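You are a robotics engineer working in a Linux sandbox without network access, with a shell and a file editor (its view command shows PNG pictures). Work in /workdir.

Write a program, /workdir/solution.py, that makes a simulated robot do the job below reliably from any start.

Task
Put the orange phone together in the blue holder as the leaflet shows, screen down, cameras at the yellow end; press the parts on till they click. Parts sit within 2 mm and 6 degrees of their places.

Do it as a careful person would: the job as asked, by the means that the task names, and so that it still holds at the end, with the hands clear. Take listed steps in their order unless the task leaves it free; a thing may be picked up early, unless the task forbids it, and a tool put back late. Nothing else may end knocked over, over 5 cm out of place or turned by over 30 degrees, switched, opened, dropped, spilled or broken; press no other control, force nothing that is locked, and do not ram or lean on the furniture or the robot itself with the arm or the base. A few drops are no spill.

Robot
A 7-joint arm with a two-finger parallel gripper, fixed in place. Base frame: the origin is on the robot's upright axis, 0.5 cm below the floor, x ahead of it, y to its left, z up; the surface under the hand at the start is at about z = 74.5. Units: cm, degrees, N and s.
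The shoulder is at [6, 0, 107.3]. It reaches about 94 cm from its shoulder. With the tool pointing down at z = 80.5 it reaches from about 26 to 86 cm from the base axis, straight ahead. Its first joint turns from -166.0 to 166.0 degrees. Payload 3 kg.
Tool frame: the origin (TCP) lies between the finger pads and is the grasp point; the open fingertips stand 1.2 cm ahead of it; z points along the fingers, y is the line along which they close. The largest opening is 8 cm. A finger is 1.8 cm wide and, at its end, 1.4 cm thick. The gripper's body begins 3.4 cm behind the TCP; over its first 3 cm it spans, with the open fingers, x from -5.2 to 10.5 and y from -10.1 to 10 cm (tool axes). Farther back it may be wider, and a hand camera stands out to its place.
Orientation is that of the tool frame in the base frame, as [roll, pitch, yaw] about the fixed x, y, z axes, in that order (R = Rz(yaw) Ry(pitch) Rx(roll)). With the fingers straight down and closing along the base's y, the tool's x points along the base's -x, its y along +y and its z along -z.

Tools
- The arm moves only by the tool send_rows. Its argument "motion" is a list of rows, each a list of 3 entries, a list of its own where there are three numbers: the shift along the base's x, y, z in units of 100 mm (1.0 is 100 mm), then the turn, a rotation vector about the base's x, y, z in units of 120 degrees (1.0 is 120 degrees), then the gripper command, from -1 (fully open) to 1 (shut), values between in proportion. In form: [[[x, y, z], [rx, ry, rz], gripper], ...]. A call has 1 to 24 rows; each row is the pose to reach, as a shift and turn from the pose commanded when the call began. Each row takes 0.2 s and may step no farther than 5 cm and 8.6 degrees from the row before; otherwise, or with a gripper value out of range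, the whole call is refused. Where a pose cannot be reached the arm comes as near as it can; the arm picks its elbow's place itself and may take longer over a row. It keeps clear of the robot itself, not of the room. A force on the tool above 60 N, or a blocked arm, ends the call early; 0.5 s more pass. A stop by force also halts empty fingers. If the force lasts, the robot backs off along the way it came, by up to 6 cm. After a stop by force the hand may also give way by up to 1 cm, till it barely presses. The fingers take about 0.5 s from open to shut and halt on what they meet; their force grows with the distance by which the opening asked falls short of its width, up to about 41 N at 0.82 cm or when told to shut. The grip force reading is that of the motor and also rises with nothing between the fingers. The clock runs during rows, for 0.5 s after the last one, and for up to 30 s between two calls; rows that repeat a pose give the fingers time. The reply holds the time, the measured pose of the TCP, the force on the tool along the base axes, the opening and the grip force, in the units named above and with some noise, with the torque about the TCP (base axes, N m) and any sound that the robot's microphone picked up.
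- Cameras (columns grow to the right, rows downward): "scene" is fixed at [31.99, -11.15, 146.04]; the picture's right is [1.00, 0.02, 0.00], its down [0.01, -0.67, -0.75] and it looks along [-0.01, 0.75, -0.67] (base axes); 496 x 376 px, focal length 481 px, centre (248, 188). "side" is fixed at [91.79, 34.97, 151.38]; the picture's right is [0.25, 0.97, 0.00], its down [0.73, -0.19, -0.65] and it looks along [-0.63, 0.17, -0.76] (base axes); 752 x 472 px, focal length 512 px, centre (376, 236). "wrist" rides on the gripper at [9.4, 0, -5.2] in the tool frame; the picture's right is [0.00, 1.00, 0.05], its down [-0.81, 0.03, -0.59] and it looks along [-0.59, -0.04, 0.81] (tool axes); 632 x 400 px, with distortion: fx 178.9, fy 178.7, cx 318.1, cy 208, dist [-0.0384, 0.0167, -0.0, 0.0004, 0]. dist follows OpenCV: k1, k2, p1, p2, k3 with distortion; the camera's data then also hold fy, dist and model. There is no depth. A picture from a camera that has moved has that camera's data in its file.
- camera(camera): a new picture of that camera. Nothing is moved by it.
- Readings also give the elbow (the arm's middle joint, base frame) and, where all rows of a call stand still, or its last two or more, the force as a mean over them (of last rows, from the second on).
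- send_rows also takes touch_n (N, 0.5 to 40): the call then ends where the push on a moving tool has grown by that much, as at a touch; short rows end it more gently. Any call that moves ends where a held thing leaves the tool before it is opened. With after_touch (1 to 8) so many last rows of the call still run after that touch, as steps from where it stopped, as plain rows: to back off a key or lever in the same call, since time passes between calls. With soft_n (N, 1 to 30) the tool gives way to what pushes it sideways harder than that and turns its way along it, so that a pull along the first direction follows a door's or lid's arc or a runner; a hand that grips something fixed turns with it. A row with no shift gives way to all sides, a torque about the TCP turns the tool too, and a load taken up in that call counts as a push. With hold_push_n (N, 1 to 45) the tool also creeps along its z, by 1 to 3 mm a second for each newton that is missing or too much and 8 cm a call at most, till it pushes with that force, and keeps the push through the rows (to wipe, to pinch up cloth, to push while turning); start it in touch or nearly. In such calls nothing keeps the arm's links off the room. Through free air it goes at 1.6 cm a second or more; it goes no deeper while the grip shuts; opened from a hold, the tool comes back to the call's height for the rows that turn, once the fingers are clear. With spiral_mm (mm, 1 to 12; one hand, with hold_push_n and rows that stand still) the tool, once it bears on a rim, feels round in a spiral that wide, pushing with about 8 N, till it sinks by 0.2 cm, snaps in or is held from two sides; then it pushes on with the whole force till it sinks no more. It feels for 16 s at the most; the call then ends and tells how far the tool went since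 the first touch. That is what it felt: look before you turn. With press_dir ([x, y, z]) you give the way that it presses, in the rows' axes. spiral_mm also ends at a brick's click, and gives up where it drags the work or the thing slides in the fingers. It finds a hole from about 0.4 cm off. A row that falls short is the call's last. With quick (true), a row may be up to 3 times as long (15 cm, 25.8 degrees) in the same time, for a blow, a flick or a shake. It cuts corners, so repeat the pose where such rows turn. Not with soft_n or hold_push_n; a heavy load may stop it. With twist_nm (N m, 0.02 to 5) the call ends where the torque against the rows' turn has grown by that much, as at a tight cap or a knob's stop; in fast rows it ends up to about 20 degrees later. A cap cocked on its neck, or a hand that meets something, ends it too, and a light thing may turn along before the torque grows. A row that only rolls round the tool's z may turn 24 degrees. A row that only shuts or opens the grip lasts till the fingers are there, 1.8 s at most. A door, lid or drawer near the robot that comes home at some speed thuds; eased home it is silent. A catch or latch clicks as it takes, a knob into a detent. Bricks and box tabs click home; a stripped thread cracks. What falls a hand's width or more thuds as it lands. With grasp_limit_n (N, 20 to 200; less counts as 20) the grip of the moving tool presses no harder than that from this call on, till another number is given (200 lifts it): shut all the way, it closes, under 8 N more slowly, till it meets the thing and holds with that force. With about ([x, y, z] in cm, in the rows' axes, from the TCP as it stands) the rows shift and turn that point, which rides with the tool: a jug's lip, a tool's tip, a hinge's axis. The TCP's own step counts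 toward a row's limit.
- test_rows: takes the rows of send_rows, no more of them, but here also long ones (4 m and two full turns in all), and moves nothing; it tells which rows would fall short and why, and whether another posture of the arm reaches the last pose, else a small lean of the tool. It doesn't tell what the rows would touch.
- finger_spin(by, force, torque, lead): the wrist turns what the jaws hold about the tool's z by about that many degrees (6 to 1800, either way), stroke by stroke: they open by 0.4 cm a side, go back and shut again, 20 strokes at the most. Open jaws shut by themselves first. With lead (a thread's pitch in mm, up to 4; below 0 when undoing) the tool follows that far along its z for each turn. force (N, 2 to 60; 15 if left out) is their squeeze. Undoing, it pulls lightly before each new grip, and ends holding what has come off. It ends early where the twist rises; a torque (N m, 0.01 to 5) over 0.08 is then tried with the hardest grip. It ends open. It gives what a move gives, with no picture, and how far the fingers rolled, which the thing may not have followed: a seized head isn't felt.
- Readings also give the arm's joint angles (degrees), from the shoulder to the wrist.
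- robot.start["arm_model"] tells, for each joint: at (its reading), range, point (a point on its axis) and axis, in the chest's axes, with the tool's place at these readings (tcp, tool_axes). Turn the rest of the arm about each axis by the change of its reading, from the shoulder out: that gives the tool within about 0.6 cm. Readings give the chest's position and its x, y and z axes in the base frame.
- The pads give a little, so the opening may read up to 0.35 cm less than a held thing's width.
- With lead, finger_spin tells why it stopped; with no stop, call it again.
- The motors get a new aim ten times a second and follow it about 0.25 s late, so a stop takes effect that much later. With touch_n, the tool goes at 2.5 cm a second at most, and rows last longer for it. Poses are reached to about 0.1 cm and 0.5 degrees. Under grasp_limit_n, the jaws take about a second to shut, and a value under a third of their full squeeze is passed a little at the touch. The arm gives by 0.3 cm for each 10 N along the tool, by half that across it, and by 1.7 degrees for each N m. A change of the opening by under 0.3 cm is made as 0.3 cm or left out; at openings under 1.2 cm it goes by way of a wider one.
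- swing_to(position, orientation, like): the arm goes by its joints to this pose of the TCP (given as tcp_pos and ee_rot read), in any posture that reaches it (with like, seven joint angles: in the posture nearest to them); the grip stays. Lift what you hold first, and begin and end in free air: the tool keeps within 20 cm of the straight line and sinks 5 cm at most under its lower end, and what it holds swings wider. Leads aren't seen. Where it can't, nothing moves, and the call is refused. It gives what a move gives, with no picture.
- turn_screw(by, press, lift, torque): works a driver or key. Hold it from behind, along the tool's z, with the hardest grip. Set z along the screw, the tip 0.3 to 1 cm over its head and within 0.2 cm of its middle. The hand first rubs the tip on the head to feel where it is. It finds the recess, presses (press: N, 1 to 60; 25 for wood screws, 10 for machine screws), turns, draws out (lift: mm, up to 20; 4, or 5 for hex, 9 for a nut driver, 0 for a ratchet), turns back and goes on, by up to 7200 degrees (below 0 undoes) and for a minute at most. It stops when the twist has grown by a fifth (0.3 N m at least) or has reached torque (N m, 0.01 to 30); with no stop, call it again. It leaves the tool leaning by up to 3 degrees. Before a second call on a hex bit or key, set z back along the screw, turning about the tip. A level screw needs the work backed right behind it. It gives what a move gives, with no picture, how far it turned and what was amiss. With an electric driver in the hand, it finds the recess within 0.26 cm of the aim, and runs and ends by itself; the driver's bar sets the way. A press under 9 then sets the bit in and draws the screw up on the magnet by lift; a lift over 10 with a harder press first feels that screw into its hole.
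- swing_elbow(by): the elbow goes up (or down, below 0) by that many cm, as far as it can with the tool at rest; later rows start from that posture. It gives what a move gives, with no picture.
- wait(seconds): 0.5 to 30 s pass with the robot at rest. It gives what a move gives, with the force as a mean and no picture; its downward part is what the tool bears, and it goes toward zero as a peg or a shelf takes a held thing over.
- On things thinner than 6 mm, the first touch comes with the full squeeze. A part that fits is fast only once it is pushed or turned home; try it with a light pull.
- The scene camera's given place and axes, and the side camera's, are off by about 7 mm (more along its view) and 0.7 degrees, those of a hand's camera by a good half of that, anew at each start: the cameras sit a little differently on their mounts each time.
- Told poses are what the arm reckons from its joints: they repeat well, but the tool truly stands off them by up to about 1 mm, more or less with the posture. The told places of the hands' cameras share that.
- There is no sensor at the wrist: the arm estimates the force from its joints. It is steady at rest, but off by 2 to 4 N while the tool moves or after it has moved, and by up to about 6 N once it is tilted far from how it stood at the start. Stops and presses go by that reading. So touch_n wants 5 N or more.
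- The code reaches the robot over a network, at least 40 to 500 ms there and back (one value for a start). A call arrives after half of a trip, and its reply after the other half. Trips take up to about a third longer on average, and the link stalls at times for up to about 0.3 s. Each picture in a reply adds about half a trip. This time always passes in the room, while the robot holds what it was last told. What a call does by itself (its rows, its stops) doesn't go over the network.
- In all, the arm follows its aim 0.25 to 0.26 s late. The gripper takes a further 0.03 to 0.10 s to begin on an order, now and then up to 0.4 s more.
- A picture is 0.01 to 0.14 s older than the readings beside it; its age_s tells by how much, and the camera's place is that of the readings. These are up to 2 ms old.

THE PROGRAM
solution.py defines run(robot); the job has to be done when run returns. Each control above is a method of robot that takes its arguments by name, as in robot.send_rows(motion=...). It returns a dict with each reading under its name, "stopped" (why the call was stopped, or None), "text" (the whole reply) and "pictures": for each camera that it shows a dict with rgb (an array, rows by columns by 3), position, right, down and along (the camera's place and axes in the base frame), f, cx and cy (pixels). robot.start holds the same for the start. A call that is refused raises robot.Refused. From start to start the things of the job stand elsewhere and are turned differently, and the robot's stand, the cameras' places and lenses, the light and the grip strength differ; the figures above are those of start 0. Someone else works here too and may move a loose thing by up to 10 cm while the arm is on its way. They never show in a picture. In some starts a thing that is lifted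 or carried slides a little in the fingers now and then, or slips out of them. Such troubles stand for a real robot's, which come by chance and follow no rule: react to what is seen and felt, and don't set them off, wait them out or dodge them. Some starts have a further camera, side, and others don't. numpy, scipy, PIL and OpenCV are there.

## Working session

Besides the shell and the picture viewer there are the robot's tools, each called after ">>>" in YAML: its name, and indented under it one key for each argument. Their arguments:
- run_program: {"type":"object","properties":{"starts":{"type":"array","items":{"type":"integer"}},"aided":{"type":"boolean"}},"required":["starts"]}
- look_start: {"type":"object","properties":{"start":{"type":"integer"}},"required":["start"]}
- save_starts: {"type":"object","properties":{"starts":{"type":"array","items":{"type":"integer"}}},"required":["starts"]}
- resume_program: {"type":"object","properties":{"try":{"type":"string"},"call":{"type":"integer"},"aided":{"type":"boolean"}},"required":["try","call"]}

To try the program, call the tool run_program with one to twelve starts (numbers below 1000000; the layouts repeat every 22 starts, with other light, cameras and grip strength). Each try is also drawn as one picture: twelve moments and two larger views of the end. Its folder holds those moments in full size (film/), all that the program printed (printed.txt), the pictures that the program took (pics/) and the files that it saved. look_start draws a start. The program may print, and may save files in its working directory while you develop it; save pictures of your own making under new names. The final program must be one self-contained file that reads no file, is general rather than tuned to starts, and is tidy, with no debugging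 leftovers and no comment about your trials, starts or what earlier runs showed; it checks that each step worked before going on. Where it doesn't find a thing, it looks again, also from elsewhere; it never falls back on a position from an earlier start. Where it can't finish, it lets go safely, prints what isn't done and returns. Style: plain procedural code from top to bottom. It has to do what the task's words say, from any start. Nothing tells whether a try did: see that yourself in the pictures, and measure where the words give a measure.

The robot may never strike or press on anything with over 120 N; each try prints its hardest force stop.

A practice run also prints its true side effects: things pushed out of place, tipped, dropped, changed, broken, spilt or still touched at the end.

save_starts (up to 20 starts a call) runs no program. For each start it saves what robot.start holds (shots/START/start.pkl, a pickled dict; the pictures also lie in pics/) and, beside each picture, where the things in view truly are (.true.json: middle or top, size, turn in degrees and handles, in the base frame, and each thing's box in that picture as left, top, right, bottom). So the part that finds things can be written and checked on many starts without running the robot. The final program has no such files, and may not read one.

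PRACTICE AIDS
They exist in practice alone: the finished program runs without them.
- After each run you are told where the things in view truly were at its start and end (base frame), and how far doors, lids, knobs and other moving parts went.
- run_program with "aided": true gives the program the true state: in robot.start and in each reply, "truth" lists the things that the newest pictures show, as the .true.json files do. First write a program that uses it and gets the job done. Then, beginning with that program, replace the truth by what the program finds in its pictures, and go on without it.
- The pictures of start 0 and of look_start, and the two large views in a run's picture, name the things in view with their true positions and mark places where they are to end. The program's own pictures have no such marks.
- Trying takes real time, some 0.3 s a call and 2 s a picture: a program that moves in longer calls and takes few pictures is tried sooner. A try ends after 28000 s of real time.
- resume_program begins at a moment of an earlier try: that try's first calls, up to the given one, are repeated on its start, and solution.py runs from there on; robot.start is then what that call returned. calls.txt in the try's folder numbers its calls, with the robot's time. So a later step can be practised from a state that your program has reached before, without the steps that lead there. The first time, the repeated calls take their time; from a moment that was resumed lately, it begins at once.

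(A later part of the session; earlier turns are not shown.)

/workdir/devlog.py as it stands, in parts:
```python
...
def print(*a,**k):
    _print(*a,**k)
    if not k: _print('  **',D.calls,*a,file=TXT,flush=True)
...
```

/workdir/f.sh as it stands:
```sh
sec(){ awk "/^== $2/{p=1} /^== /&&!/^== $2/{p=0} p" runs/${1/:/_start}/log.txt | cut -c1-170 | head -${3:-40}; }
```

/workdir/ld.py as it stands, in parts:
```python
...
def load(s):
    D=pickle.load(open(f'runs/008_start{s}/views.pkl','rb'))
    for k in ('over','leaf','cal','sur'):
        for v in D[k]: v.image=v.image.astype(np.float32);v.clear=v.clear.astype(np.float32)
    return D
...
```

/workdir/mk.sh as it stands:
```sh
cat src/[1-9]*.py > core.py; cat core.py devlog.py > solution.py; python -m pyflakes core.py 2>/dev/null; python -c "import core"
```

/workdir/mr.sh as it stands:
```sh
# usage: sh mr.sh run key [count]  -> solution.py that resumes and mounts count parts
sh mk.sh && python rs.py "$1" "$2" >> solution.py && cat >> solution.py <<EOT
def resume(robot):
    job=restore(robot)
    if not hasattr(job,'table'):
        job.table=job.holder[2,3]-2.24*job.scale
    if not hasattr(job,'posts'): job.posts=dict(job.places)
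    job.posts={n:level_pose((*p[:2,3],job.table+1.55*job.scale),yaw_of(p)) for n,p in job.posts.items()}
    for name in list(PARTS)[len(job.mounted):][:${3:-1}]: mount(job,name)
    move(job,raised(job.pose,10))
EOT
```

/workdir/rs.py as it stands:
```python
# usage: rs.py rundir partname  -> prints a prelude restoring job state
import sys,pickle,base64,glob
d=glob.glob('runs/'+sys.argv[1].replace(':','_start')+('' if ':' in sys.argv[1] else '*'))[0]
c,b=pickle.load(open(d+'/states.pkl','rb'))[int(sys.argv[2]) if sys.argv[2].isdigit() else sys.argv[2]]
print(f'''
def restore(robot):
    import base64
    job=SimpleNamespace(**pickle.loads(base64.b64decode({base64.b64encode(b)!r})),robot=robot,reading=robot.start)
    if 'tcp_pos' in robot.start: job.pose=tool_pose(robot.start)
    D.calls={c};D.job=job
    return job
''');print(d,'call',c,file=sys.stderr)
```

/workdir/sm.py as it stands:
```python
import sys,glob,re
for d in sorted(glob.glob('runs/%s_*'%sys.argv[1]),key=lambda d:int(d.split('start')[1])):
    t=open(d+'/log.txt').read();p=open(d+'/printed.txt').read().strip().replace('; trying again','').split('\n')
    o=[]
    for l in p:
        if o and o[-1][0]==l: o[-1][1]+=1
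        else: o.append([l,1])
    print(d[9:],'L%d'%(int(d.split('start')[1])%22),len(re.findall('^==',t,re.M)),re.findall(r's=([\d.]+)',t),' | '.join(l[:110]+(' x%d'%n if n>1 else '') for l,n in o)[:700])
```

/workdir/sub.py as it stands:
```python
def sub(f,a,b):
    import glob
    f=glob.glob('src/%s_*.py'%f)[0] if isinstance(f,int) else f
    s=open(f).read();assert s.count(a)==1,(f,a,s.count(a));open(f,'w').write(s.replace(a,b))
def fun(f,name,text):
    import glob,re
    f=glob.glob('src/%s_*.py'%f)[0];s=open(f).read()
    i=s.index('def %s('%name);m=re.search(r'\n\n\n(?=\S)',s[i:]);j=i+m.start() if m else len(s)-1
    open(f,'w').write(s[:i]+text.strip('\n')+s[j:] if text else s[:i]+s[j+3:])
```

View /workdir/v/a.png

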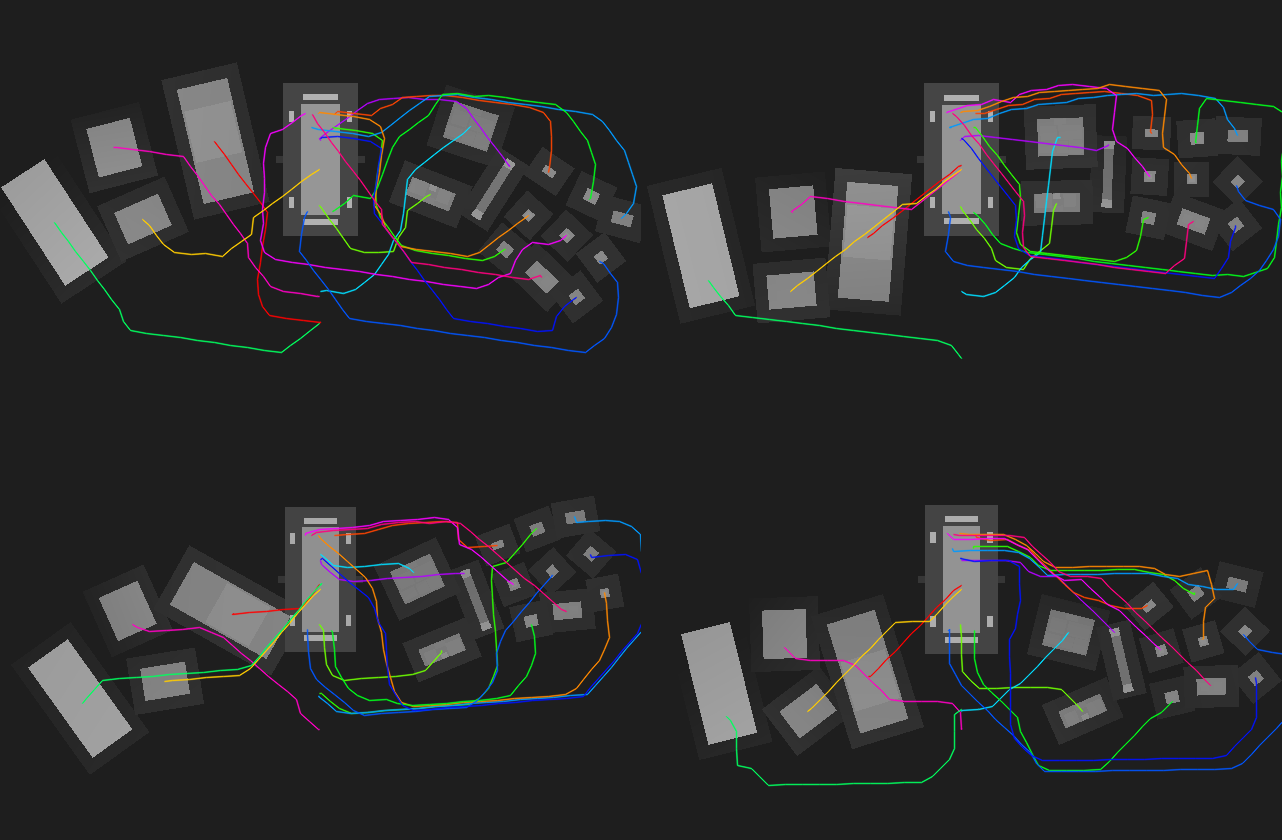

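>>> resume_program:
  try: "025_start21"
  call: 82
  aided: true

```text
start 21: the program ran to its end; ended at 278 s after 75 calls; force stops 0; side effects: none; picture: runs/028_start21/film.png
truly, at the start (base frame, cm): screen frame middle [40.6, 56.5, 76.4], turned -43.0 degrees; orange flex strip middle [61.0, 28.7, 76.4], turned -60.0 degrees; green main board middle [62.0, 37.6, 76.2], turned 127.0 degrees; blue charge board middle [53.3, 32.0, 76.3], turned -83.0 degrees; black earpiece middle [68.9, 26.9, 76.3], turned 123.0 degrees; silver memory module middle [64.5, 10.2, 76.2], turned 39.0 degrees; copper heat spreader middle [74.7, 16.3, 76.2], turned 97.0 degrees; large black camera middle [70.0, 13.5, 76.3], turned -78.0 degrees; small gold camera middle [66.7, 18.6, 76.3], turned -60.0 degrees; round vibration motor middle [64.2, 23.8, 76.3], turned -69.0 degrees; white loudspeaker middle [58.9, 20.5, 76.3], turned -90.0 degrees; yellow-edged battery middle [44.5, 67.5, 76.3], turned -85.0 degrees; charging coil middle [35.4, 64.0, 76.2], turned -61.0 degrees; orange back shell middle [35.6, 75.5, 76.3], turned 109.0 degrees; lens cover middle [61.1, 15.5, 76.3], turned -44.0 degrees; round fingerprint reader middle [72.0, 21.6, 76.2], turned 137.0 degrees
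truly, at the end (base frame, cm): screen frame middle [57.5, 48.0, 77.0], turned -56.0 degrees; orange flex strip middle [61.0, 28.7, 76.4], turned -60.0 degrees; green main board middle [62.0, 37.6, 76.2], turned 127.0 degrees; blue charge board middle [53.3, 32.0, 76.3], turned -83.0 degrees; black earpiece middle [68.9, 26.9, 76.3], turned 123.0 degrees; silver memory module middle [64.5, 10.2, 76.2], turned 39.0 degrees; copper heat spreader middle [74.7, 16.3, 76.2], turned 97.0 degrees; large black camera middle [70.0, 13.5, 76.3], turned -78.0 degrees; small gold camera middle [66.7, 18.6, 76.3], turned -60.0 degrees; round vibration motor middle [64.2, 23.8, 76.3], turned -69.0 degrees; white loudspeaker middle [58.9, 20.5, 76.3], turned -90.0 degrees; yellow-edged battery middle [44.3, 67.9, 76.3], turned -85.0 degrees; charging coil middle [35.2, 64.4, 76.2], turned -62.0 degrees; orange back shell middle [35.5, 75.9, 76.3], turned 109.0 degrees; lens cover middle [61.1, 15.5, 76.3], turned -44.0 degrees; round fingerprint reader middle [72.0, 21.6, 76.2], turned 137.0 degrees
screen frame: it is not in the fingers
```

```bash
cd /workdir && cat runs/028_start21/log.txt | cut -c1-190; python -c "
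from sub import *
sub(7,'job.table + 0.3)','job.table + 0.55)')"; python - <<'EOF'
import pickle
for r in ('021_start3','023_start15'):
    S=pickle.load(open('/workdir/runs/%s/states.pkl'%r,'rb'));print(r,[(k,v[0]) for k,v in S.items()][-6:])
EOF
sh mr.sh 023:15 581
```

```text
== screen frame call 82 t 162.3
  loc 0  U1.05/0.50 D0.20/0.20 U~1.46/0.80 D~0.48/0.54 (46.93 55.53 75.77) -47.8 tilt 17   T[46.9, 55.4] -47/17 z[74.2, 78.2]
  loc 1  U1.09/0.52 D0.33/0.33 U~1.52/0.86 D~0.48/0.53 (46.91 55.49 75.83) -47.6 tilt 17   T[46.9, 55.4] -47/17 z[74.2, 78.2]
  take 96 off 0.1 -0.5 0.1 open 6.12/6.19 lean 17 wrist -12
  letgo 97 -84.2 -17.1 18.3 [1.3, -0.7, 1.3]
   gf [(6.08, 0.0), (6.08, 0.1)]
  ** 99 screen frame: it is not in the fingers
  loc 2  U1.03/0.49 D0.40/0.40 U~1.50/0.85 D~0.50/0.55 (51.03 54.61 75.11) -48.5 tilt 16   T[51.0, 54.6] -48/16 z[74.3, 76.8]
  take 114 off 1.1 0.5 1.7 open 5.89/6.19 lean 7 wrist -9
  letgo 118 0.1 0.3 1.0 [1.6, -0.4, 1.2]
   gf [(7.18, 0.0), (7.18, 0.2)]
  loc 3  U1.56/0.86 D0.32/0.32 (37.94 34.83 74.30) -57.0 tilt 0   T[37.9, 34.9] -57/0 z[74.3, 75.2]
  take 133 off -0.5 0.4 0.6 open 6.12/6.19 lean 0 wrist -15
  hand 4  | 0.95 y0.3 r-0.8 | 0.96 y0.3 r-0.7 (57.51 47.94 77.96) -56.6  T[57.5, 48.0] -56/0 z[78.0, 78.8]
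  letgo 143 -0.2 0.5 -0.3 [0.7, 0.5, 2.0]
   gf [(7.42, 0.1), (7.42, 0.1)]
  touch 147 0.7 lean 1
  push 151  6/-1:0.6 10/-1:0.5 13/-3:0.4 1/-1:0.8 | xy -0.6 -0.6
  loc 5  U1.56/0.86 D0.27/0.28 (57.56 47.91 76.59) -56.3 tilt 0 miss 0.2 0.1 -0.1 0.1  T[57.5, 48.0] -56/0 z[76.6, 77.4]
cpu 15.080977557
021_start3 [(848, 848), (921, 921), (990, 990), (1063, 1063), (1136, 1136), (1212, 1212)]
023_start15 [(500, 500), ('vibration motor', 529), (533, 533), ('battery', 560), (564, 564), (585, 585)]Traceback (most recent call last):
  File "/workdir/rs.py", line 4, in <module>
    c,b=pickle.load(open(d+'/states.pkl','rb'))[int(sys.argv[2]) if sys.argv[2].isdigit() else sys.argv[2]]
        ~~~~~~~~~~~~~~~~~~~~~~~~~~~~~~~~~~~~~~~^^^^^^^^^^^^^^^^^^^^^^^^^^^^^^^^^^^^^^^^^^^^^^^^^^^^^^^^^^^^
KeyError: 581
```

```bash
cd /workdir && . ./f.sh; sec 023:15 batt 12; sec 021:3 loud 12; python - <<'EOF'
import pickle
for r in ('021_start3',):
    S=pickle.load(open('/workdir/runs/%s/states.pkl'%r,'rb'));print(r,[(k,v[0]) for k,v in S.items() if 440<v[0]<500], pickle.loads(S['loudspeaker'][1]).keys())
EOF
```

```text
== battery call 560 t 973.0
  phone 64 -0.0 -0.1 0.08
  loc 65 0.76 (22.21 80.14 74.69) -43.7 tilt 0.4   T[22.2, 80.0] -44/0 z[74.8, 75.4]
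  take 577 off -0.2 -0.4 0.5 open 5.21/5.37 lean 6 wrist -33
  letgo 579 -147.4 77.4 45.9 [0.2, -0.8, -0.7]
  ** 581 battery: it is not in the fingers; trying again
  phone 66 -0.1 -0.0 -0.04
  loc 67 0.35 (23.79 72.03 74.50) -41.7 tilt 1.2   T[23.6, 73.2] -43/0 z[73.8, 74.3]
  sight 68 0.51 (27.01 77.17 74.14) 145.3
  loc 69 0.48 (27.04 77.61 73.73) 137.4 tilt 0.2   T[23.6, 73.2] -43/0 z[73.8, 74.3]
  loc 70 0.47 (27.24 77.42 73.78) 137.2 tilt 0.5   T[23.6, 73.2] -43/0 z[73.8, 74.3]
  sight 71 0.45 (15.67 76.07 74.17) 57.9
== loudspeaker call 456 t 616.2
  phone 53 0.1 -0.2 -0.21
  loc 54 0.85 (62.27 36.43 75.20) 135.2 tilt 0.0   T[62.3, 36.5] 135/0 z[75.2, 75.6]
  take 469 off 0.3 0.1 -0.3 open 1.35/1.46 lean 0 wrist 12
  letgo 471 63.1 3.4 19.4 [0.4, 1.8, 0.0]
  ** 473 loudspeaker: it is not in the fingers; trying again
  phone 55 -0.1 -0.0 -0.11
  loc 56 0.14 (46.29 53.89 73.18) 39.0 tilt 0.1   T[50.9, 47.1] 131/180 z[74.1, 74.6]
  sight 57 0.38 (49.71 56.59 74.24) 36.5
  sight 58 0.49 (59.29 52.39 74.23) 130.1
  loc 59 0.24 (59.01 51.88 74.61) 134.3 tilt 0.1   T[50.9, 47.1] 131/180 z[74.1, 74.6]
  sight 60 0.39 (53.02 47.46 74.21) 48.4
021_start3 [('loudspeaker', 456), (460, 460), (477, 477)] dict_keys(['pose', 'opening', 'held_width', 'clicks', 'shoulder', 'camera', 'correction', 'white_balance', 'scale', 'clear_height', 'leaflet', 'holder', 'phone', 'places', 'posts', 'mounted', 'lowest'])
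```

```bash
cd /workdir && sh mr.sh 021:3 477
```

```text
runs/021_start3 call 477
```

>>> resume_program:
  try: "021_start3"
  call: 477
  aided: true

```text
start 3: the program ran to its end; ended at 777 s after 89 calls; force stops 1, the hardest at 60 N; side effects: none; picture: runs/029_start3/film.png
truly, at the start (base frame, cm): screen frame middle [30.6, 70.3, 75.3], turned -66.0 degrees; orange flex strip middle [62.1, 44.2, 75.5], turned 150.0 degrees; green main board middle [60.7, 52.3, 75.3], turned 120.0 degrees; blue charge board middle [54.6, 46.1, 75.4], turned -37.0 degrees; black earpiece middle [70.4, 44.2, 75.4], turned 138.0 degrees; silver memory module middle [74.5, 40.0, 75.3], turned -44.0 degrees; copper heat spreader middle [78.9, 35.8, 75.3], turned 118.0 degrees; large black camera middle [66.3, 40.1, 75.4], turned -46.0 degrees; small gold camera middle [70.2, 27.4, 75.4], turned -68.0 degrees; round vibration motor middle [74.5, 31.6, 75.4], turned -46.0 degrees; white loudspeaker middle [62.3, 36.5, 75.4], turned 135.0 degrees; yellow-edged battery middle [29.5, 79.3, 75.2], turned -59.0 degrees; charging coil middle [21.8, 74.7, 75.1], turned 118.0 degrees; orange back shell middle [20.1, 84.2, 75.3], turned 136.0 degrees; lens cover middle [66.0, 31.5, 75.4], turned -50.0 degrees; round fingerprint reader middle [70.4, 35.8, 75.3], turned -59.0 degrees
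truly, at the end (base frame, cm): screen frame middle [47.4, 60.7, 75.9], turned -51.0 degrees; orange flex strip middle [46.6, 60.1, 76.2], turned 129.0 degrees; green main board middle [50.5, 63.2, 76.0], turned -51.0 degrees; blue charge board middle [43.5, 57.6, 76.1], turned -51.0 degrees; black earpiece middle [52.3, 62.7, 76.3], turned 130.0 degrees; silver memory module middle [50.9, 61.9, 76.3], turned -51.0 degrees; copper heat spreader middle [49.5, 63.7, 76.2], turned -51.0 degrees; large black camera middle [50.3, 65.1, 76.4], turned -50.0 degrees; small gold camera middle [51.2, 64.0, 76.4], turned -51.0 degrees; round vibration motor middle [74.5, 31.6, 75.4], turned -46.0 degrees; white loudspeaker middle [44.3, 56.3, 76.3], turned 128.0 degrees; yellow-edged battery middle [29.4, 79.4, 75.2], turned -60.0 degrees; charging coil middle [21.8, 74.8, 75.1], turned 118.0 degrees; orange back shell middle [20.1, 84.4, 75.3], turned 136.0 degrees; lens cover middle [66.0, 31.5, 75.4], turned -50.0 degrees; round fingerprint reader middle [70.4, 35.8, 75.3], turned -59.0 degrees
```

```bash
cd /workdir && cat runs/029_start3/log.txt | cut -c1-200 | head -70
```

```text
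== loudspeaker call 477 t 638.5
  phone 0 0.1 0.1 0.05 share 0.45
  loc 1  U-0.20/0.13 D0.33/0.23 x0.64/0.53 y0.61/0.52 U~-0.09/0.14 D~-0.02/-0.06 (45.86 54.99 74.35) 39.0 tilt 90 miss 20.4 3.6 -17.5 -89.5  T[50.9, 47.1] 131/180 z[74.1, 74.6]
  loc 2  U0.25/0.28 D0.22/0.13 x0.42/0.27 y0.31/0.23 U~0.22/0.29 D~0.19/0.15 (46.01 55.10 75.43) -141.5 tilt 90 miss 20.4 5.5 -6.7 90.0  T[50.9, 47.1] 131/180 z[74.1, 74.6]
  sight 3 0.41 (49.8 56.6) 0.77 (50.8 47.0) 0.57 (54.0 45.1) 0.59 (57.7 51.8)
  loc 4  U0.46/0.28 D0.93/0.83 x0.71/0.62 y0.58/0.40 (50.85 47.04 74.57) -48.6 tilt 180   T[50.9, 47.1] 131/180 z[74.1, 74.6]
  take 502 off -0.8 0.1 -0.1 open 1.35/1.46 lean 27 wrist -5
  letgo 506 0.2 -0.4 12.2 [-1.6, 0.0, 1.1]
   gf [(1.92, 0.1), (7.99, 0.1), (7.99, 0.1)]
  phone 5 0.1 0.1 -0.05 share 0.49
  loc 6  U0.14/0.15 D0.03/-0.07 x1.06/0.79 y0.88/0.71 (39.29 48.88 74.12) 57.3 tilt 90   T[39.5, 48.8] -124/90 z[73.4, 74.8]
  take 526 off 0.2 -0.2 -0.1 open 1.38/1.46 lean 27 wrist 92
  letgo 529 0.5 -0.1 4.9 [-1.9, -0.1, 1.1]
   gf [(1.97, 0.1), (7.97, 0.0), (7.97, 0.1)]
  phone 7 -0.1 -0.0 0.06 share 0.48
  loc 8  U1.56/0.86 D0.74/0.65 x0.42/0.36 y0.32/0.22 (35.46 53.69 73.48) 58.5 tilt 0   T[35.5, 53.7] -121/0 z[73.5, 73.9]
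  take 547 off 0.5 0.2 -0.0 open 1.35/1.46 lean 0 wrist 88
  hand 9  | 0.83 y-0.2 r0.4 | 0.83 y-0.6 r0.3 (44.37 56.27 77.33) -51.9  T[44.3, 56.3] 128/0 z[77.3, 77.8]
  letgo 555 0.0 -0.3 1.5 [-0.9, -0.1, 1.3]
   gf [(1.94, 0.0), (1.94, 0.0)]
  touch 560 1.1 lean 0
    ! 563 ['heard: snap'] (44.32 56.05 77.73) -141.4
  push 564  9/-0:0.7 17/1:0.6 24/2:-0.5 -0/-1:0.7 | xy -0.3 -0.5
cpu 7.231474346
```

```bash
cd /workdir && sh mk.sh
```

```text
(no output)
```

>>> run_program:
  starts: [45,27,29,36,38,39,40,30,33,43]
  aided: true

```text
start 45: the program ran to its end; ended at 1082 s after 722 calls; force stops 0; side effects: none; picture: runs/030_start45/film.png
truly, at the start (base frame, cm): screen frame middle [64.8, 5.9, 75.2], turned -82.0 degrees; orange flex strip middle [51.4, 39.6, 75.1], turned 99.0 degrees; green main board middle [47.6, 32.5, 75.0], turned -108.0 degrees; blue charge board middle [57.1, 34.7, 75.1], turned 101.0 degrees; black earpiece middle [44.8, 43.7, 75.0], turned 99.0 degrees; silver memory module middle [43.9, 48.9, 75.0], turned 99.0 degrees; copper heat spreader middle [43.1, 53.9, 74.9], turned -81.0 degrees; large black camera middle [54.8, 56.2, 75.1], turned 111.0 degrees; white loudspeaker middle [56.4, 45.6, 75.0], turned 99.0 degrees; yellow-edged battery middle [62.0, -6.1, 75.1], turned 98.0 degrees; charging coil middle [71.3, -5.4, 75.0], turned -71.0 degrees; orange back shell middle [67.3, -15.5, 75.2], turned -79.0 degrees; lens cover middle [55.5, 51.4, 75.0], turned 116.0 degrees; round fingerprint reader middle [50.7, 44.7, 75.0], turned -75.0 degrees; module rest middle [50.6, 44.2, 74.0], turned 99.0 degrees
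truly, at the end (base frame, cm): screen frame middle [65.3, 21.8, 75.8], turned -89.0 degrees; orange flex strip middle [64.2, 21.8, 76.2], turned 92.0 degrees; green main board middle [69.6, 21.9, 76.0], turned -89.0 degrees; blue charge board middle [59.9, 21.7, 76.1], turned -89.0 degrees; silver memory module middle [69.1, 20.5, 76.3], turned 91.0 degrees; copper heat spreader middle [69.1, 23.0, 76.2], turned -89.0 degrees; white loudspeaker middle [59.7, 20.1, 76.3], turned 91.0 degrees; yellow-edged battery middle [64.2, 21.8, 76.2], turned -89.0 degrees; charging coil middle [64.2, 21.8, 76.4], turned -89.0 degrees; orange back shell middle [65.3, 21.8, 76.3], turned -89.0 degrees; lens cover middle [70.8, 22.9, 77.0], turned 91.0 degrees; round fingerprint reader middle [67.8, 21.9, 77.0], turned -122.0 degrees; leaflet middle [92.8, 26.2, 86.0], turned -94.0 degrees; housing parts rest middle [66.5, -5.8, 74.4], turned 100.0 degrees; module rest middle [50.6, 44.2, 74.0], turned 99.0 degrees
vibration motor: it is not in the fingers
battery: it is not in the fingers
charging coil: it is not in the fingers

start 27: the program ran to its end; ended at 914 s after 659 calls; force stops 1, the hardest at 60 N; side effects: none; picture: runs/030_start27/film.png
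truly, at the start (base frame, cm): screen frame middle [68.2, 10.4, 75.1], turned -99.0 degrees; orange flex strip middle [55.1, -18.6, 75.0], turned -72.0 degrees; green main board middle [57.8, -10.6, 74.8], turned -71.0 degrees; blue charge board middle [48.2, -13.6, 74.9], turned -82.0 degrees; black earpiece middle [62.9, -22.0, 74.9], turned 113.0 degrees; silver memory module middle [64.8, -27.6, 74.8], turned 98.0 degrees; copper heat spreader middle [66.2, -33.0, 74.8], turned -72.0 degrees; large black camera middle [60.6, -35.1, 74.9], turned 141.0 degrees; small gold camera middle [54.3, -36.4, 74.9], turned 124.0 degrees; white loudspeaker middle [51.1, -26.2, 74.9], turned -71.0 degrees; yellow-edged battery middle [73.6, 19.1, 75.0], turned -73.0 degrees; charging coil middle [65.0, 20.5, 74.9], turned 81.0 degrees; orange back shell middle [69.5, 30.2, 75.0], turned 68.0 degrees; lens cover middle [52.8, -31.0, 74.8], turned 102.0 degrees; round fingerprint reader middle [58.5, -29.6, 74.8], turned 91.0 degrees; module rest middle [56.7, -23.4, 73.9], turned -72.0 degrees
truly, at the end (base frame, cm): screen frame middle [67.5, 0.5, 75.7], turned -101.0 degrees; orange flex strip middle [66.5, 0.7, 76.0], turned -101.0 degrees; green main board middle [71.6, -0.3, 75.8], turned -101.0 degrees; blue charge board middle [62.4, 1.4, 75.9], turned -101.0 degrees; silver memory module middle [70.9, -1.5, 76.1], turned 79.0 degrees; copper heat spreader middle [71.3, 0.8, 76.0], turned -100.0 degrees; large black camera middle [73.0, 1.1, 76.2], turned 169.0 degrees; white loudspeaker middle [61.9, 0.0, 76.1], turned -100.0 degrees; yellow-edged battery middle [66.5, 0.7, 76.0], turned -101.0 degrees; charging coil middle [66.5, 0.7, 76.2], turned 79.0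 degrees; orange back shell middle [67.5, 0.5, 76.1], turned -100.0 degrees; lens cover middle [72.9, 0.4, 76.7], turned 79.0 degrees; round fingerprint reader middle [69.9, 0.0, 76.7], turned 115.0 degrees; leaflet middle [96.8, 5.0, 85.8], turned -101.0 degrees; housing parts rest middle [69.8, 20.0, 74.3], turned -99.0 degrees; module rest middle [56.7, -23.4, 73.9], turned -72.0 degrees

start 29: the program did not end by itself; ended at 400 s after 239 calls; force stops 0; side effects: ph ear is still touched; picture: runs/030_start29/film.png
truly, at the start (base frame, cm): screen frame middle [23.5, 60.3, 76.7], turned 138.0 degrees; orange flex strip middle [52.8, 43.4, 76.6], turned -78.0 degrees; green main board middle [56.9, 51.4, 76.4], turned 70.0 degrees; blue charge board middle [46.4, 49.1, 76.5], turned 136.0 degrees; black earpiece middle [60.2, 38.9, 76.4], turned 85.0 degrees; silver memory module middle [61.2, 33.0, 76.4], turned -78.0 degrees; copper heat spreader middle [62.1, 27.0, 76.3], turned 107.0 degrees; large black camera middle [50.7, 24.8, 76.5], turned -75.0 degrees; small gold camera middle [55.4, 31.8, 76.5], turned -78.0 degrees; round vibration motor middle [56.7, 25.8, 76.4], turned -78.0 degrees; white loudspeaker middle [48.2, 36.4, 76.4], turned -78.0 degrees; yellow-edged battery middle [16.1, 70.8, 76.6], turned -31.0 degrees; charging coil middle [11.0, 61.9, 76.5], turned 139.0 degrees; orange back shell middle [3.9, 70.8, 76.7], turned -33.0 degrees; lens cover middle [49.0, 30.3, 76.4], turned 119.0 degrees; round fingerprint reader middle [53.9, 37.7, 76.4], turned -69.0 degrees
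truly, at the end (base frame, cm): screen frame middle [37.1, 60.2, 77.4], turned -41.0 degrees; orange flex strip middle [36.3, 59.2, 77.7], turned -41.0 degrees; green main board middle [40.1, 63.6, 77.5], turned -41.0 degrees; blue charge board middle [33.3, 55.9, 77.6], turned -41.0 degrees; black earpiece middle [60.2, 38.9, 76.4], turned 85.0 degrees; silver memory module middle [61.2, 33.0, 76.4], turned -78.0 degrees; copper heat spreader middle [62.1, 27.0, 76.3], turned 107.0 degrees; large black camera middle [50.7, 24.8, 76.5], turned -75.0 degrees; small gold camera middle [55.4, 31.8, 76.5], turned -78.0 degrees; round vibration motor middle [56.7, 25.8, 76.4], turned -78.0 degrees; white loudspeaker middle [48.2, 36.4, 76.4], turned -78.0 degrees; yellow-edged battery middle [16.3, 70.7, 76.6], turned -31.0 degrees; charging coil middle [11.3, 61.8, 76.5], turned 138.0 degrees; orange back shell middle [4.2, 70.7, 76.7], turned -33.0 degrees; lens cover middle [49.0, 30.3, 76.4], turned 119.0 degrees; round fingerprint reader middle [53.9, 37.7, 76.4], turned -69.0 degrees

start 36: the program did not end by itself; ended at 770 s after 537 calls; force stops 0; side effects: ph coil is still touched; picture: runs/030_start36/film.png
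truly, at the start (base frame, cm): screen frame middle [73.3, 9.9, 75.4], turned -48.0 degrees; orange flex strip middle [38.4, 62.1, 75.3], turned -24.0 degrees; green main board middle [33.8, 68.7, 75.2], turned -56.0 degrees; blue charge board middle [30.6, 60.9, 75.3], turned -26.0 degrees; black earpiece middle [46.4, 64.7, 75.2], turned -12.0 degrees; silver memory module middle [42.1, 54.6, 75.2], turned 81.0 degrees; copper heat spreader middle [56.5, 59.9, 75.1], turned -9.0 degrees; large black camera middle [51.8, 62.4, 75.3], turned 145.0 degrees; small gold camera middle [49.3, 57.3, 75.3], turned -24.0 degrees; white loudspeaker middle [44.1, 60.0, 75.2], turned 74.0 degrees; yellow-edged battery middle [69.9, 19.7, 75.3], turned 129.0 degrees; charging coil middle [63.4, 14.4, 75.2], turned 158.0 degrees; orange back shell middle [59.9, 23.1, 75.4], turned -59.0 degrees; lens cover middle [46.9, 51.9, 75.2], turned -7.0 degrees; round fingerprint reader middle [52.5, 49.7, 75.2], turned -26.0 degrees; housing parts rest middle [67.1, 17.0, 74.6], turned -48.0 degrees
truly, at the end (base frame, cm): screen frame middle [59.8, 41.1, 76.0], turned -55.0 degrees; orange flex strip middle [59.0, 40.5, 76.3], turned -55.0 degrees; green main board middle [63.1, 43.4, 76.1], turned -55.0 degrees; blue charge board middle [55.6, 38.2, 76.2], turned -55.0 degrees; black earpiece middle [65.0, 42.8, 76.4], turned -58.0 degrees; silver memory module middle [63.5, 42.1, 76.4], turned 125.0 degrees; copper heat spreader middle [62.1, 44.0, 76.4], turned -51.0 degrees; large black camera middle [63.1, 45.4, 76.5], turned 125.0 degrees; small gold camera middle [64.0, 44.2, 76.5], turned -55.0 degrees; white loudspeaker middle [56.3, 36.9, 76.4], turned 125.0 degrees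; yellow-edged battery middle [59.0, 40.5, 76.3], turned -55.0 degrees; charging coil middle [63.4, 14.4, 75.2], turned 158.0 degrees; orange back shell middle [59.9, 23.1, 75.4], turned -59.0 degrees; lens cover middle [46.9, 51.9, 75.2], turned -7.0 degrees; round fingerprint reader middle [52.5, 49.7, 75.2], turned -26.0 degrees; housing parts rest middle [67.0, 17.0, 74.6], turned -48.0 degrees
heat spreader: it did not click

start 38: the program ran to its end; ended at 1237 s after 656 calls; force stops 0; side effects: none; picture: runs/030_start38/film.png
truly, at the start (base frame, cm): screen frame middle [21.1, 69.1, 75.6], turned 174.0 degrees; orange flex strip middle [47.5, 46.1, 75.7], turned -45.0 degrees; green main board middle [45.5, 54.2, 75.6], turned -13.0 degrees; blue charge board middle [39.3, 47.8, 75.6], turned 115.0 degrees; black earpiece middle [55.6, 45.9, 75.6], turned -45.0 degrees; silver memory module middle [48.2, 37.8, 75.6], turned 139.0 degrees; copper heat spreader middle [63.8, 37.5, 75.5], turned -15.0 degrees; large black camera middle [51.7, 42.0, 75.7], turned -45.0 degrees; small gold camera middle [56.0, 37.8, 75.7], turned -45.0 degrees; round vibration motor middle [56.1, 29.6, 75.6], turned 132.0 degrees; white loudspeaker middle [59.5, 42.1, 75.6], turned 134.0 degrees; yellow-edged battery middle [9.8, 73.3, 75.5], turned 24.0 degrees; charging coil middle [10.9, 64.2, 75.4], turned -6.0 degrees; orange back shell middle [0.3, 69.3, 75.5], turned 8.0 degrees; lens cover middle [52.3, 33.7, 75.6], turned 101.0 degrees; round fingerprint reader middle [60.2, 33.4, 75.6], turned -27.0 degrees
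truly, at the end (base frame, cm): screen frame middle [35.8, 62.1, 76.1], turned -39.0 degrees; orange flex strip middle [35.1, 61.2, 76.4], turned -39.0 degrees; green main board middle [38.3, 65.2, 76.3], turned -39.0 degrees; blue charge board middle [32.7, 58.2, 76.4], turned -39.0 degrees; yellow-edged battery middle [35.2, 61.3, 76.4], turned -39.0 degrees; charging coil middle [35.2, 61.3, 76.6], turned -40.0 degrees; orange back shell middle [35.8, 62.1, 76.5], turned -39.0 degrees; lens cover middle [38.3, 66.6, 77.2], turned 141.0 degrees; round fingerprint reader middle [37.3, 63.9, 77.2], turned -15.0 degrees; leaflet middle [49.3, 78.4, 86.5], turned -43.0 degrees; module rest middle [51.3, 42.4, 74.5], turned -45.0 degrees; housing parts rest middle [10.1, 69.1, 74.8], turned 4.0 degrees

start 39: the program ran to its end; ended at 969 s after 661 calls; force stops 0; side effects: none; picture: runs/030_start39/film.png
truly, at the start (base frame, cm): screen frame middle [61.0, 24.2, 75.0], turned -108.0 degrees; orange flex strip middle [59.5, -6.3, 74.9], turned -151.0 degrees; green main board middle [66.9, -2.1, 74.7], turned 93.0 degrees; blue charge board middle [58.4, 1.8, 74.8], turned -119.0 degrees; black earpiece middle [62.6, -13.9, 74.7], turned 66.0 degrees; silver memory module middle [52.0, -8.7, 74.7], turned -130.0 degrees; copper heat spreader middle [58.0, -24.1, 74.7], turned -115.0 degrees; large black camera middle [57.6, -11.3, 74.8], turned -115.0 degrees; small gold camera middle [55.2, -16.5, 74.8], turned -115.0 degrees; round vibration motor middle [52.6, -21.2, 74.7], turned 68.0 degrees; white loudspeaker middle [60.2, -19.2, 74.8], turned 60.0 degrees; yellow-edged battery middle [68.0, 34.1, 74.9], turned 71.0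 degrees; charging coil middle [59.5, 35.5, 74.8], turned -99.0 degrees; orange back shell middle [66.9, 44.8, 75.0], turned 81.0 degrees; lens cover middle [50.2, -13.7, 74.7], turned 96.0 degrees; round fingerprint reader middle [47.5, -19.2, 74.7], turned 61.0 degrees
truly, at the end (base frame, cm): screen frame middle [68.2, 9.1, 75.6], turned -99.0 degrees; orange flex strip middle [67.2, 9.2, 76.0], turned -99.0 degrees; green main board middle [72.5, 8.4, 75.8], turned -99.0 degrees; blue charge board middle [62.9, 9.9, 75.9], turned -99.0 degrees; black earpiece middle [73.4, 6.6, 76.1], turned 81.0 degrees; silver memory module middle [71.7, 7.1, 76.1], turned -98.0 degrees; copper heat spreader middle [72.1, 9.6, 76.0], turned -99.0 degrees; large black camera middle [73.9, 9.9, 76.2], turned -101.0 degrees; small gold camera middle [73.7, 8.4, 76.2], turned -100.0 degrees; white loudspeaker middle [62.4, 8.4, 76.1], turned 82.0 degrees; yellow-edged battery middle [67.2, 9.2, 76.0], turned -99.0 degrees; charging coil middle [67.2, 9.2, 76.2], turned -99.0 degrees; orange back shell middle [68.2, 9.1, 76.1], turned -99.0 degrees; lens cover middle [73.8, 9.2, 76.8], turned 81.0 degrees; round fingerprint reader middle [70.7, 8.7, 76.7], turned 77.0 degrees; leaflet middle [91.8, 13.8, 85.6], turned -87.0 degrees

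start 40: the program ran to its end; ended at 928 s after 649 calls; force stops 0; side effects: none; picture: runs/030_start40/film.png
truly, at the start (base frame, cm): screen frame middle [15.4, 70.0, 75.9], turned -14.0 degrees; orange flex strip middle [39.8, 47.2, 75.7], turned 122.0 degrees; green main board middle [39.7, 56.8, 75.5], turned -36.0 degrees; blue charge board middle [32.9, 48.6, 75.7], turned 134.0 degrees; black earpiece middle [49.4, 50.0, 75.6], turned -37.0 degrees; silver memory module middle [53.5, 46.5, 75.5], turned 108.0 degrees; copper heat spreader middle [58.9, 43.5, 75.5], turned 129.0 degrees; large black camera middle [45.7, 44.9, 75.7], turned 150.0 degrees; small gold camera middle [50.4, 41.9, 75.7], turned -37.0 degrees; round vibration motor middle [51.4, 33.2, 75.6], turned -34.0 degrees; white loudspeaker middle [42.7, 40.6, 75.6], turned -60.0 degrees; yellow-edged battery middle [7.0, 76.9, 75.8], turned -178.0 degrees; charging coil middle [3.9, 67.6, 75.7], turned 6.0 degrees; orange back shell middle [-5.7, 72.9, 75.9], turned -30.0 degrees; lens cover middle [47.0, 37.0, 75.6], turned -1.0 degrees; round fingerprint reader middle [55.0, 38.4, 75.6], turned -48.0 degrees
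truly, at the end (base frame, cm): screen frame middle [26.9, 64.4, 76.5], turned -33.0 degrees; orange flex strip middle [26.3, 63.4, 76.9], turned 147.0 degrees; green main board middle [29.3, 68.1, 76.7], turned -33.0 degrees; blue charge board middle [23.9, 59.7, 76.8], turned -32.0 degrees; silver memory module middle [30.2, 66.8, 77.0], turned 147.0 degrees; copper heat spreader middle [28.0, 68.2, 76.9], turned 148.0 degrees; large black camera middle [28.5, 70.1, 77.1], turned 140.0 degrees; white loudspeaker middle [25.1, 58.6, 77.1], turned -33.0 degrees; yellow-edged battery middle [26.3, 63.4, 76.9], turned -33.0 degrees; charging coil middle [26.3, 63.4, 77.1], turned -32.0 degrees; orange back shell middle [26.9, 64.4, 77.0], turned -33.0 degrees; lens cover middle [29.1, 69.6, 77.7], turned -34.0 degrees; round fingerprint reader middle [28.3, 66.5, 77.7], turned -26.0 degrees; leaflet middle [32.2, 87.6, 88.1], turned -35.0 degrees; housing parts rest middle [5.5, 72.4, 75.1], turned -14.0 degrees; module rest middle [45.3, 45.5, 74.6], turned -36.0 degrees

start 30: the program ran to its end; ended at 1285 s after 836 calls; force stops 0; side effects: none; picture: runs/030_start30/film.png
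truly, at the start (base frame, cm): screen frame middle [23.2, 64.9, 76.6], turned 101.0 degrees; orange flex strip middle [53.1, 43.4, 76.7], turned -59.0 degrees; green main board middle [53.9, 51.0, 76.5], turned -47.0 degrees; blue charge board middle [45.9, 46.2, 76.6], turned 109.0 degrees; black earpiece middle [60.5, 41.9, 76.6], turned -59.0 degrees; silver memory module middle [63.3, 37.6, 76.5], turned -56.0 degrees; copper heat spreader middle [66.3, 32.9, 76.5], turned -77.0 degrees; large black camera middle [55.7, 39.0, 76.6], turned -59.0 degrees; small gold camera middle [56.6, 27.0, 76.6], turned 110.0 degrees; round vibration motor middle [61.1, 30.1, 76.6], turned 121.0 degrees; white loudspeaker middle [51.0, 36.1, 76.6], turned -59.0 degrees; yellow-edged battery middle [25.8, 74.1, 76.5], turned 87.0 degrees; charging coil middle [17.4, 71.2, 76.4], turned -83.0 degrees; orange back shell middle [18.1, 81.8, 76.5], turned 93.0 degrees; lens cover middle [54.1, 31.4, 76.6], turned -31.0 degrees; round fingerprint reader middle [58.5, 34.3, 76.6], turned 110.0 degrees
truly, at the end (base frame, cm): screen frame middle [39.3, 58.4, 77.1], turned -47.0 degrees; orange flex strip middle [38.6, 57.8, 77.5], turned -47.0 degrees; green main board middle [42.2, 61.1, 77.3], turned -47.0 degrees; blue charge board middle [35.6, 55.0, 77.4], turned -47.0 degrees; silver memory module middle [42.8, 59.8, 77.5], turned -47.0 degrees; copper heat spreader middle [41.2, 61.6, 77.5], turned -47.0 degrees; white loudspeaker middle [36.4, 53.8, 77.6], turned -47.0 degrees; yellow-edged battery middle [38.6, 57.7, 77.4], turned -47.0 degrees; charging coil middle [38.5, 57.7, 77.8], turned -47.0 degrees; orange back shell middle [39.3, 58.4, 77.5], turned -47.0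 degrees; lens cover middle [42.4, 62.6, 78.2], turned -47.0 degrees; round fingerprint reader middle [41.0, 60.0, 78.2], turned 113.0 degrees; leaflet middle [58.4, 75.8, 88.9], turned -45.0 degrees; housing parts rest middle [22.0, 72.7, 75.8], turned -72.0 degrees; module rest middle [55.5, 39.4, 75.5], turned -59.0 degrees

start 33: the program ran to its end; ended at 1084 s after 709 calls; force stops 0; side effects: none; picture: runs/030_start33/film.png
truly, at the start (base frame, cm): screen frame middle [76.1, 10.5, 75.8], turned -63.0 degrees; orange flex strip middle [40.2, 66.8, 75.7], turned -106.0 degrees; green main board middle [42.2, 73.7, 75.5], turned -85.0 degrees; blue charge board middle [32.8, 70.5, 75.6], turned -63.0 degrees; black earpiece middle [45.9, 62.8, 75.6], turned 76.0 degrees; silver memory module middle [47.5, 57.6, 75.5], turned -68.0 degrees; copper heat spreader middle [49.5, 52.3, 75.5], turned 115.0 degrees; large black camera middle [37.4, 49.3, 75.7], turned 126.0 degrees; small gold camera middle [40.0, 60.8, 75.7], turned 104.0 degrees; round vibration motor middle [43.6, 50.8, 75.6], turned -101.0 degrees; white loudspeaker middle [34.7, 59.4, 75.6], turned -75.0 degrees; yellow-edged battery middle [76.0, 22.2, 75.6], turned 146.0 degrees; charging coil middle [66.4, 17.2, 75.6], turned 89.0 degrees; orange back shell middle [67.0, 30.6, 75.7], turned 119.0 degrees; lens cover middle [36.4, 53.9, 75.6], turned 111.0 degrees; round fingerprint reader middle [42.0, 55.9, 75.5], turned 93.0 degrees
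truly, at the end (base frame, cm): screen frame middle [56.7, 39.0, 76.4], turned -60.0 degrees; orange flex strip middle [55.6, 38.4, 76.8], turned -60.0 degrees; green main board middle [60.6, 41.3, 76.6], turned -60.0 degrees; blue charge board middle [51.7, 36.1, 76.7], turned -60.0 degrees; black earpiece middle [62.6, 40.4, 76.9], turned 120.0 degrees; silver memory module middle [60.9, 39.7, 76.9], turned -59.0 degrees; copper heat spreader middle [59.6, 42.1, 76.8], turned 121.0 degrees; large black camera middle [60.8, 43.5, 77.0], turned 120.0 degrees; small gold camera middle [61.6, 42.1, 77.0], turned 29.0 degrees; round vibration motor middle [50.7, 37.4, 76.9], turned -121.0 degrees; white loudspeaker middle [52.3, 34.5, 77.0], turned -60.0 degrees; yellow-edged battery middle [55.6, 38.4, 76.8], turned -59.0 degrees; charging coil middle [55.6, 38.4, 77.0], turned 121.0 degrees; orange back shell middle [56.7, 39.0, 76.9], turned -59.0 degrees; lens cover middle [61.2, 42.9, 77.6], turned 121.0 degrees; round fingerprint reader middle [59.0, 40.4, 77.6], turned 63.0 degrees

start 43: the program ran to its end; ended at 1031 s after 752 calls; force stops 0; side effects: none; picture: runs/030_start43/film.png
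truly, at the start (base frame, cm): screen frame middle [40.6, 56.5, 76.4], turned -43.0 degrees; orange flex strip middle [61.0, 28.7, 76.4], turned -60.0 degrees; green main board middle [62.0, 37.6, 76.2], turned 127.0 degrees; blue charge board middle [53.3, 32.0, 76.3], turned -83.0 degrees; black earpiece middle [68.9, 26.9, 76.3], turned 123.0 degrees; silver memory module middle [64.5, 10.2, 76.2], turned 39.0 degrees; copper heat spreader middle [74.7, 16.3, 76.2], turned 97.0 degrees; large black camera middle [70.0, 13.5, 76.3], turned -78.0 degrees; small gold camera middle [66.7, 18.6, 76.3], turned -60.0 degrees; round vibration motor middle [64.2, 23.8, 76.3], turned -69.0 degrees; white loudspeaker middle [58.9, 20.5, 76.3], turned -90.0 degrees; yellow-edged battery middle [44.5, 67.5, 76.3], turned -85.0 degrees; charging coil middle [35.4, 64.0, 76.2], turned -61.0 degrees; orange back shell middle [35.6, 75.5, 76.3], turned 109.0 degrees; lens cover middle [61.1, 15.5, 76.3], turned -44.0 degrees; round fingerprint reader middle [72.0, 21.6, 76.2], turned 137.0 degrees
truly, at the end (base frame, cm): screen frame middle [57.5, 47.9, 77.0], turned -56.0 degrees; orange flex strip middle [56.5, 47.3, 77.4], turned -56.0 degrees; green main board middle [61.1, 50.4, 77.2], turned -56.0 degrees; blue charge board middle [52.9, 44.9, 77.3], turned -56.0 degrees; silver memory module middle [61.5, 48.9, 77.5], turned 123.0 degrees; copper heat spreader middle [60.1, 51.0, 77.4], turned 123.0 degrees; white loudspeaker middle [53.5, 43.4, 77.5], turned -56.0 degrees; yellow-edged battery middle [56.5, 47.3, 77.3], turned -56.0 degrees; charging coil middle [56.5, 47.3, 77.6], turned -56.0 degrees; orange back shell middle [57.5, 47.9, 77.5], turned -56.0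 degrees; lens cover middle [61.6, 51.9, 78.2], turned -57.0 degrees; round fingerprint reader middle [59.6, 49.4, 78.2], turned 160.0 degrees; leaflet middle [79.3, 56.6, 87.7], turned -62.0 degrees; housing parts rest middle [40.0, 66.3, 75.6], turned -70.0 degrees; module rest middle [63.6, 24.2, 75.2], turned -60.0 degrees
heat spreader: it is not in the fingers
small camera: it is not in the fingers
small camera: the fingers met something beside it
small camera: the fingers met something beside it
lens cover: it did not click
```

```bash
cd /workdir; python sm.py 030
```

```text
start27 L5 16 ['0.9763', '0.9694'] 
start29 L7 5 ['1.0661', '1.0724'] 
start30 L8 16 ['0.9328', '0.9392'] 
start33 L11 16 ['1.0689', '1.0754'] 
start36 L14 13 ['0.9428', '0.9498'] heat spreader: it did not click
start38 L16 16 ['0.9498', '0.9401'] 
start39 L17 16 ['1.0017', '1.0058'] 
start40 L18 16 ['1.0244', '1.0337'] 
start43 L21 16 ['1.0302', '1.0330'] heat spreader: it is not in the fingers | small camera: it is not in the fingers | small camera: the fingers met something beside it x2 | lens cover: it did not click
start45 L1 16 ['1.0112', '1.0172'] vibration motor: it is not in the fingers | battery: it is not in the fingers | charging coil: it is not in the fingers
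```

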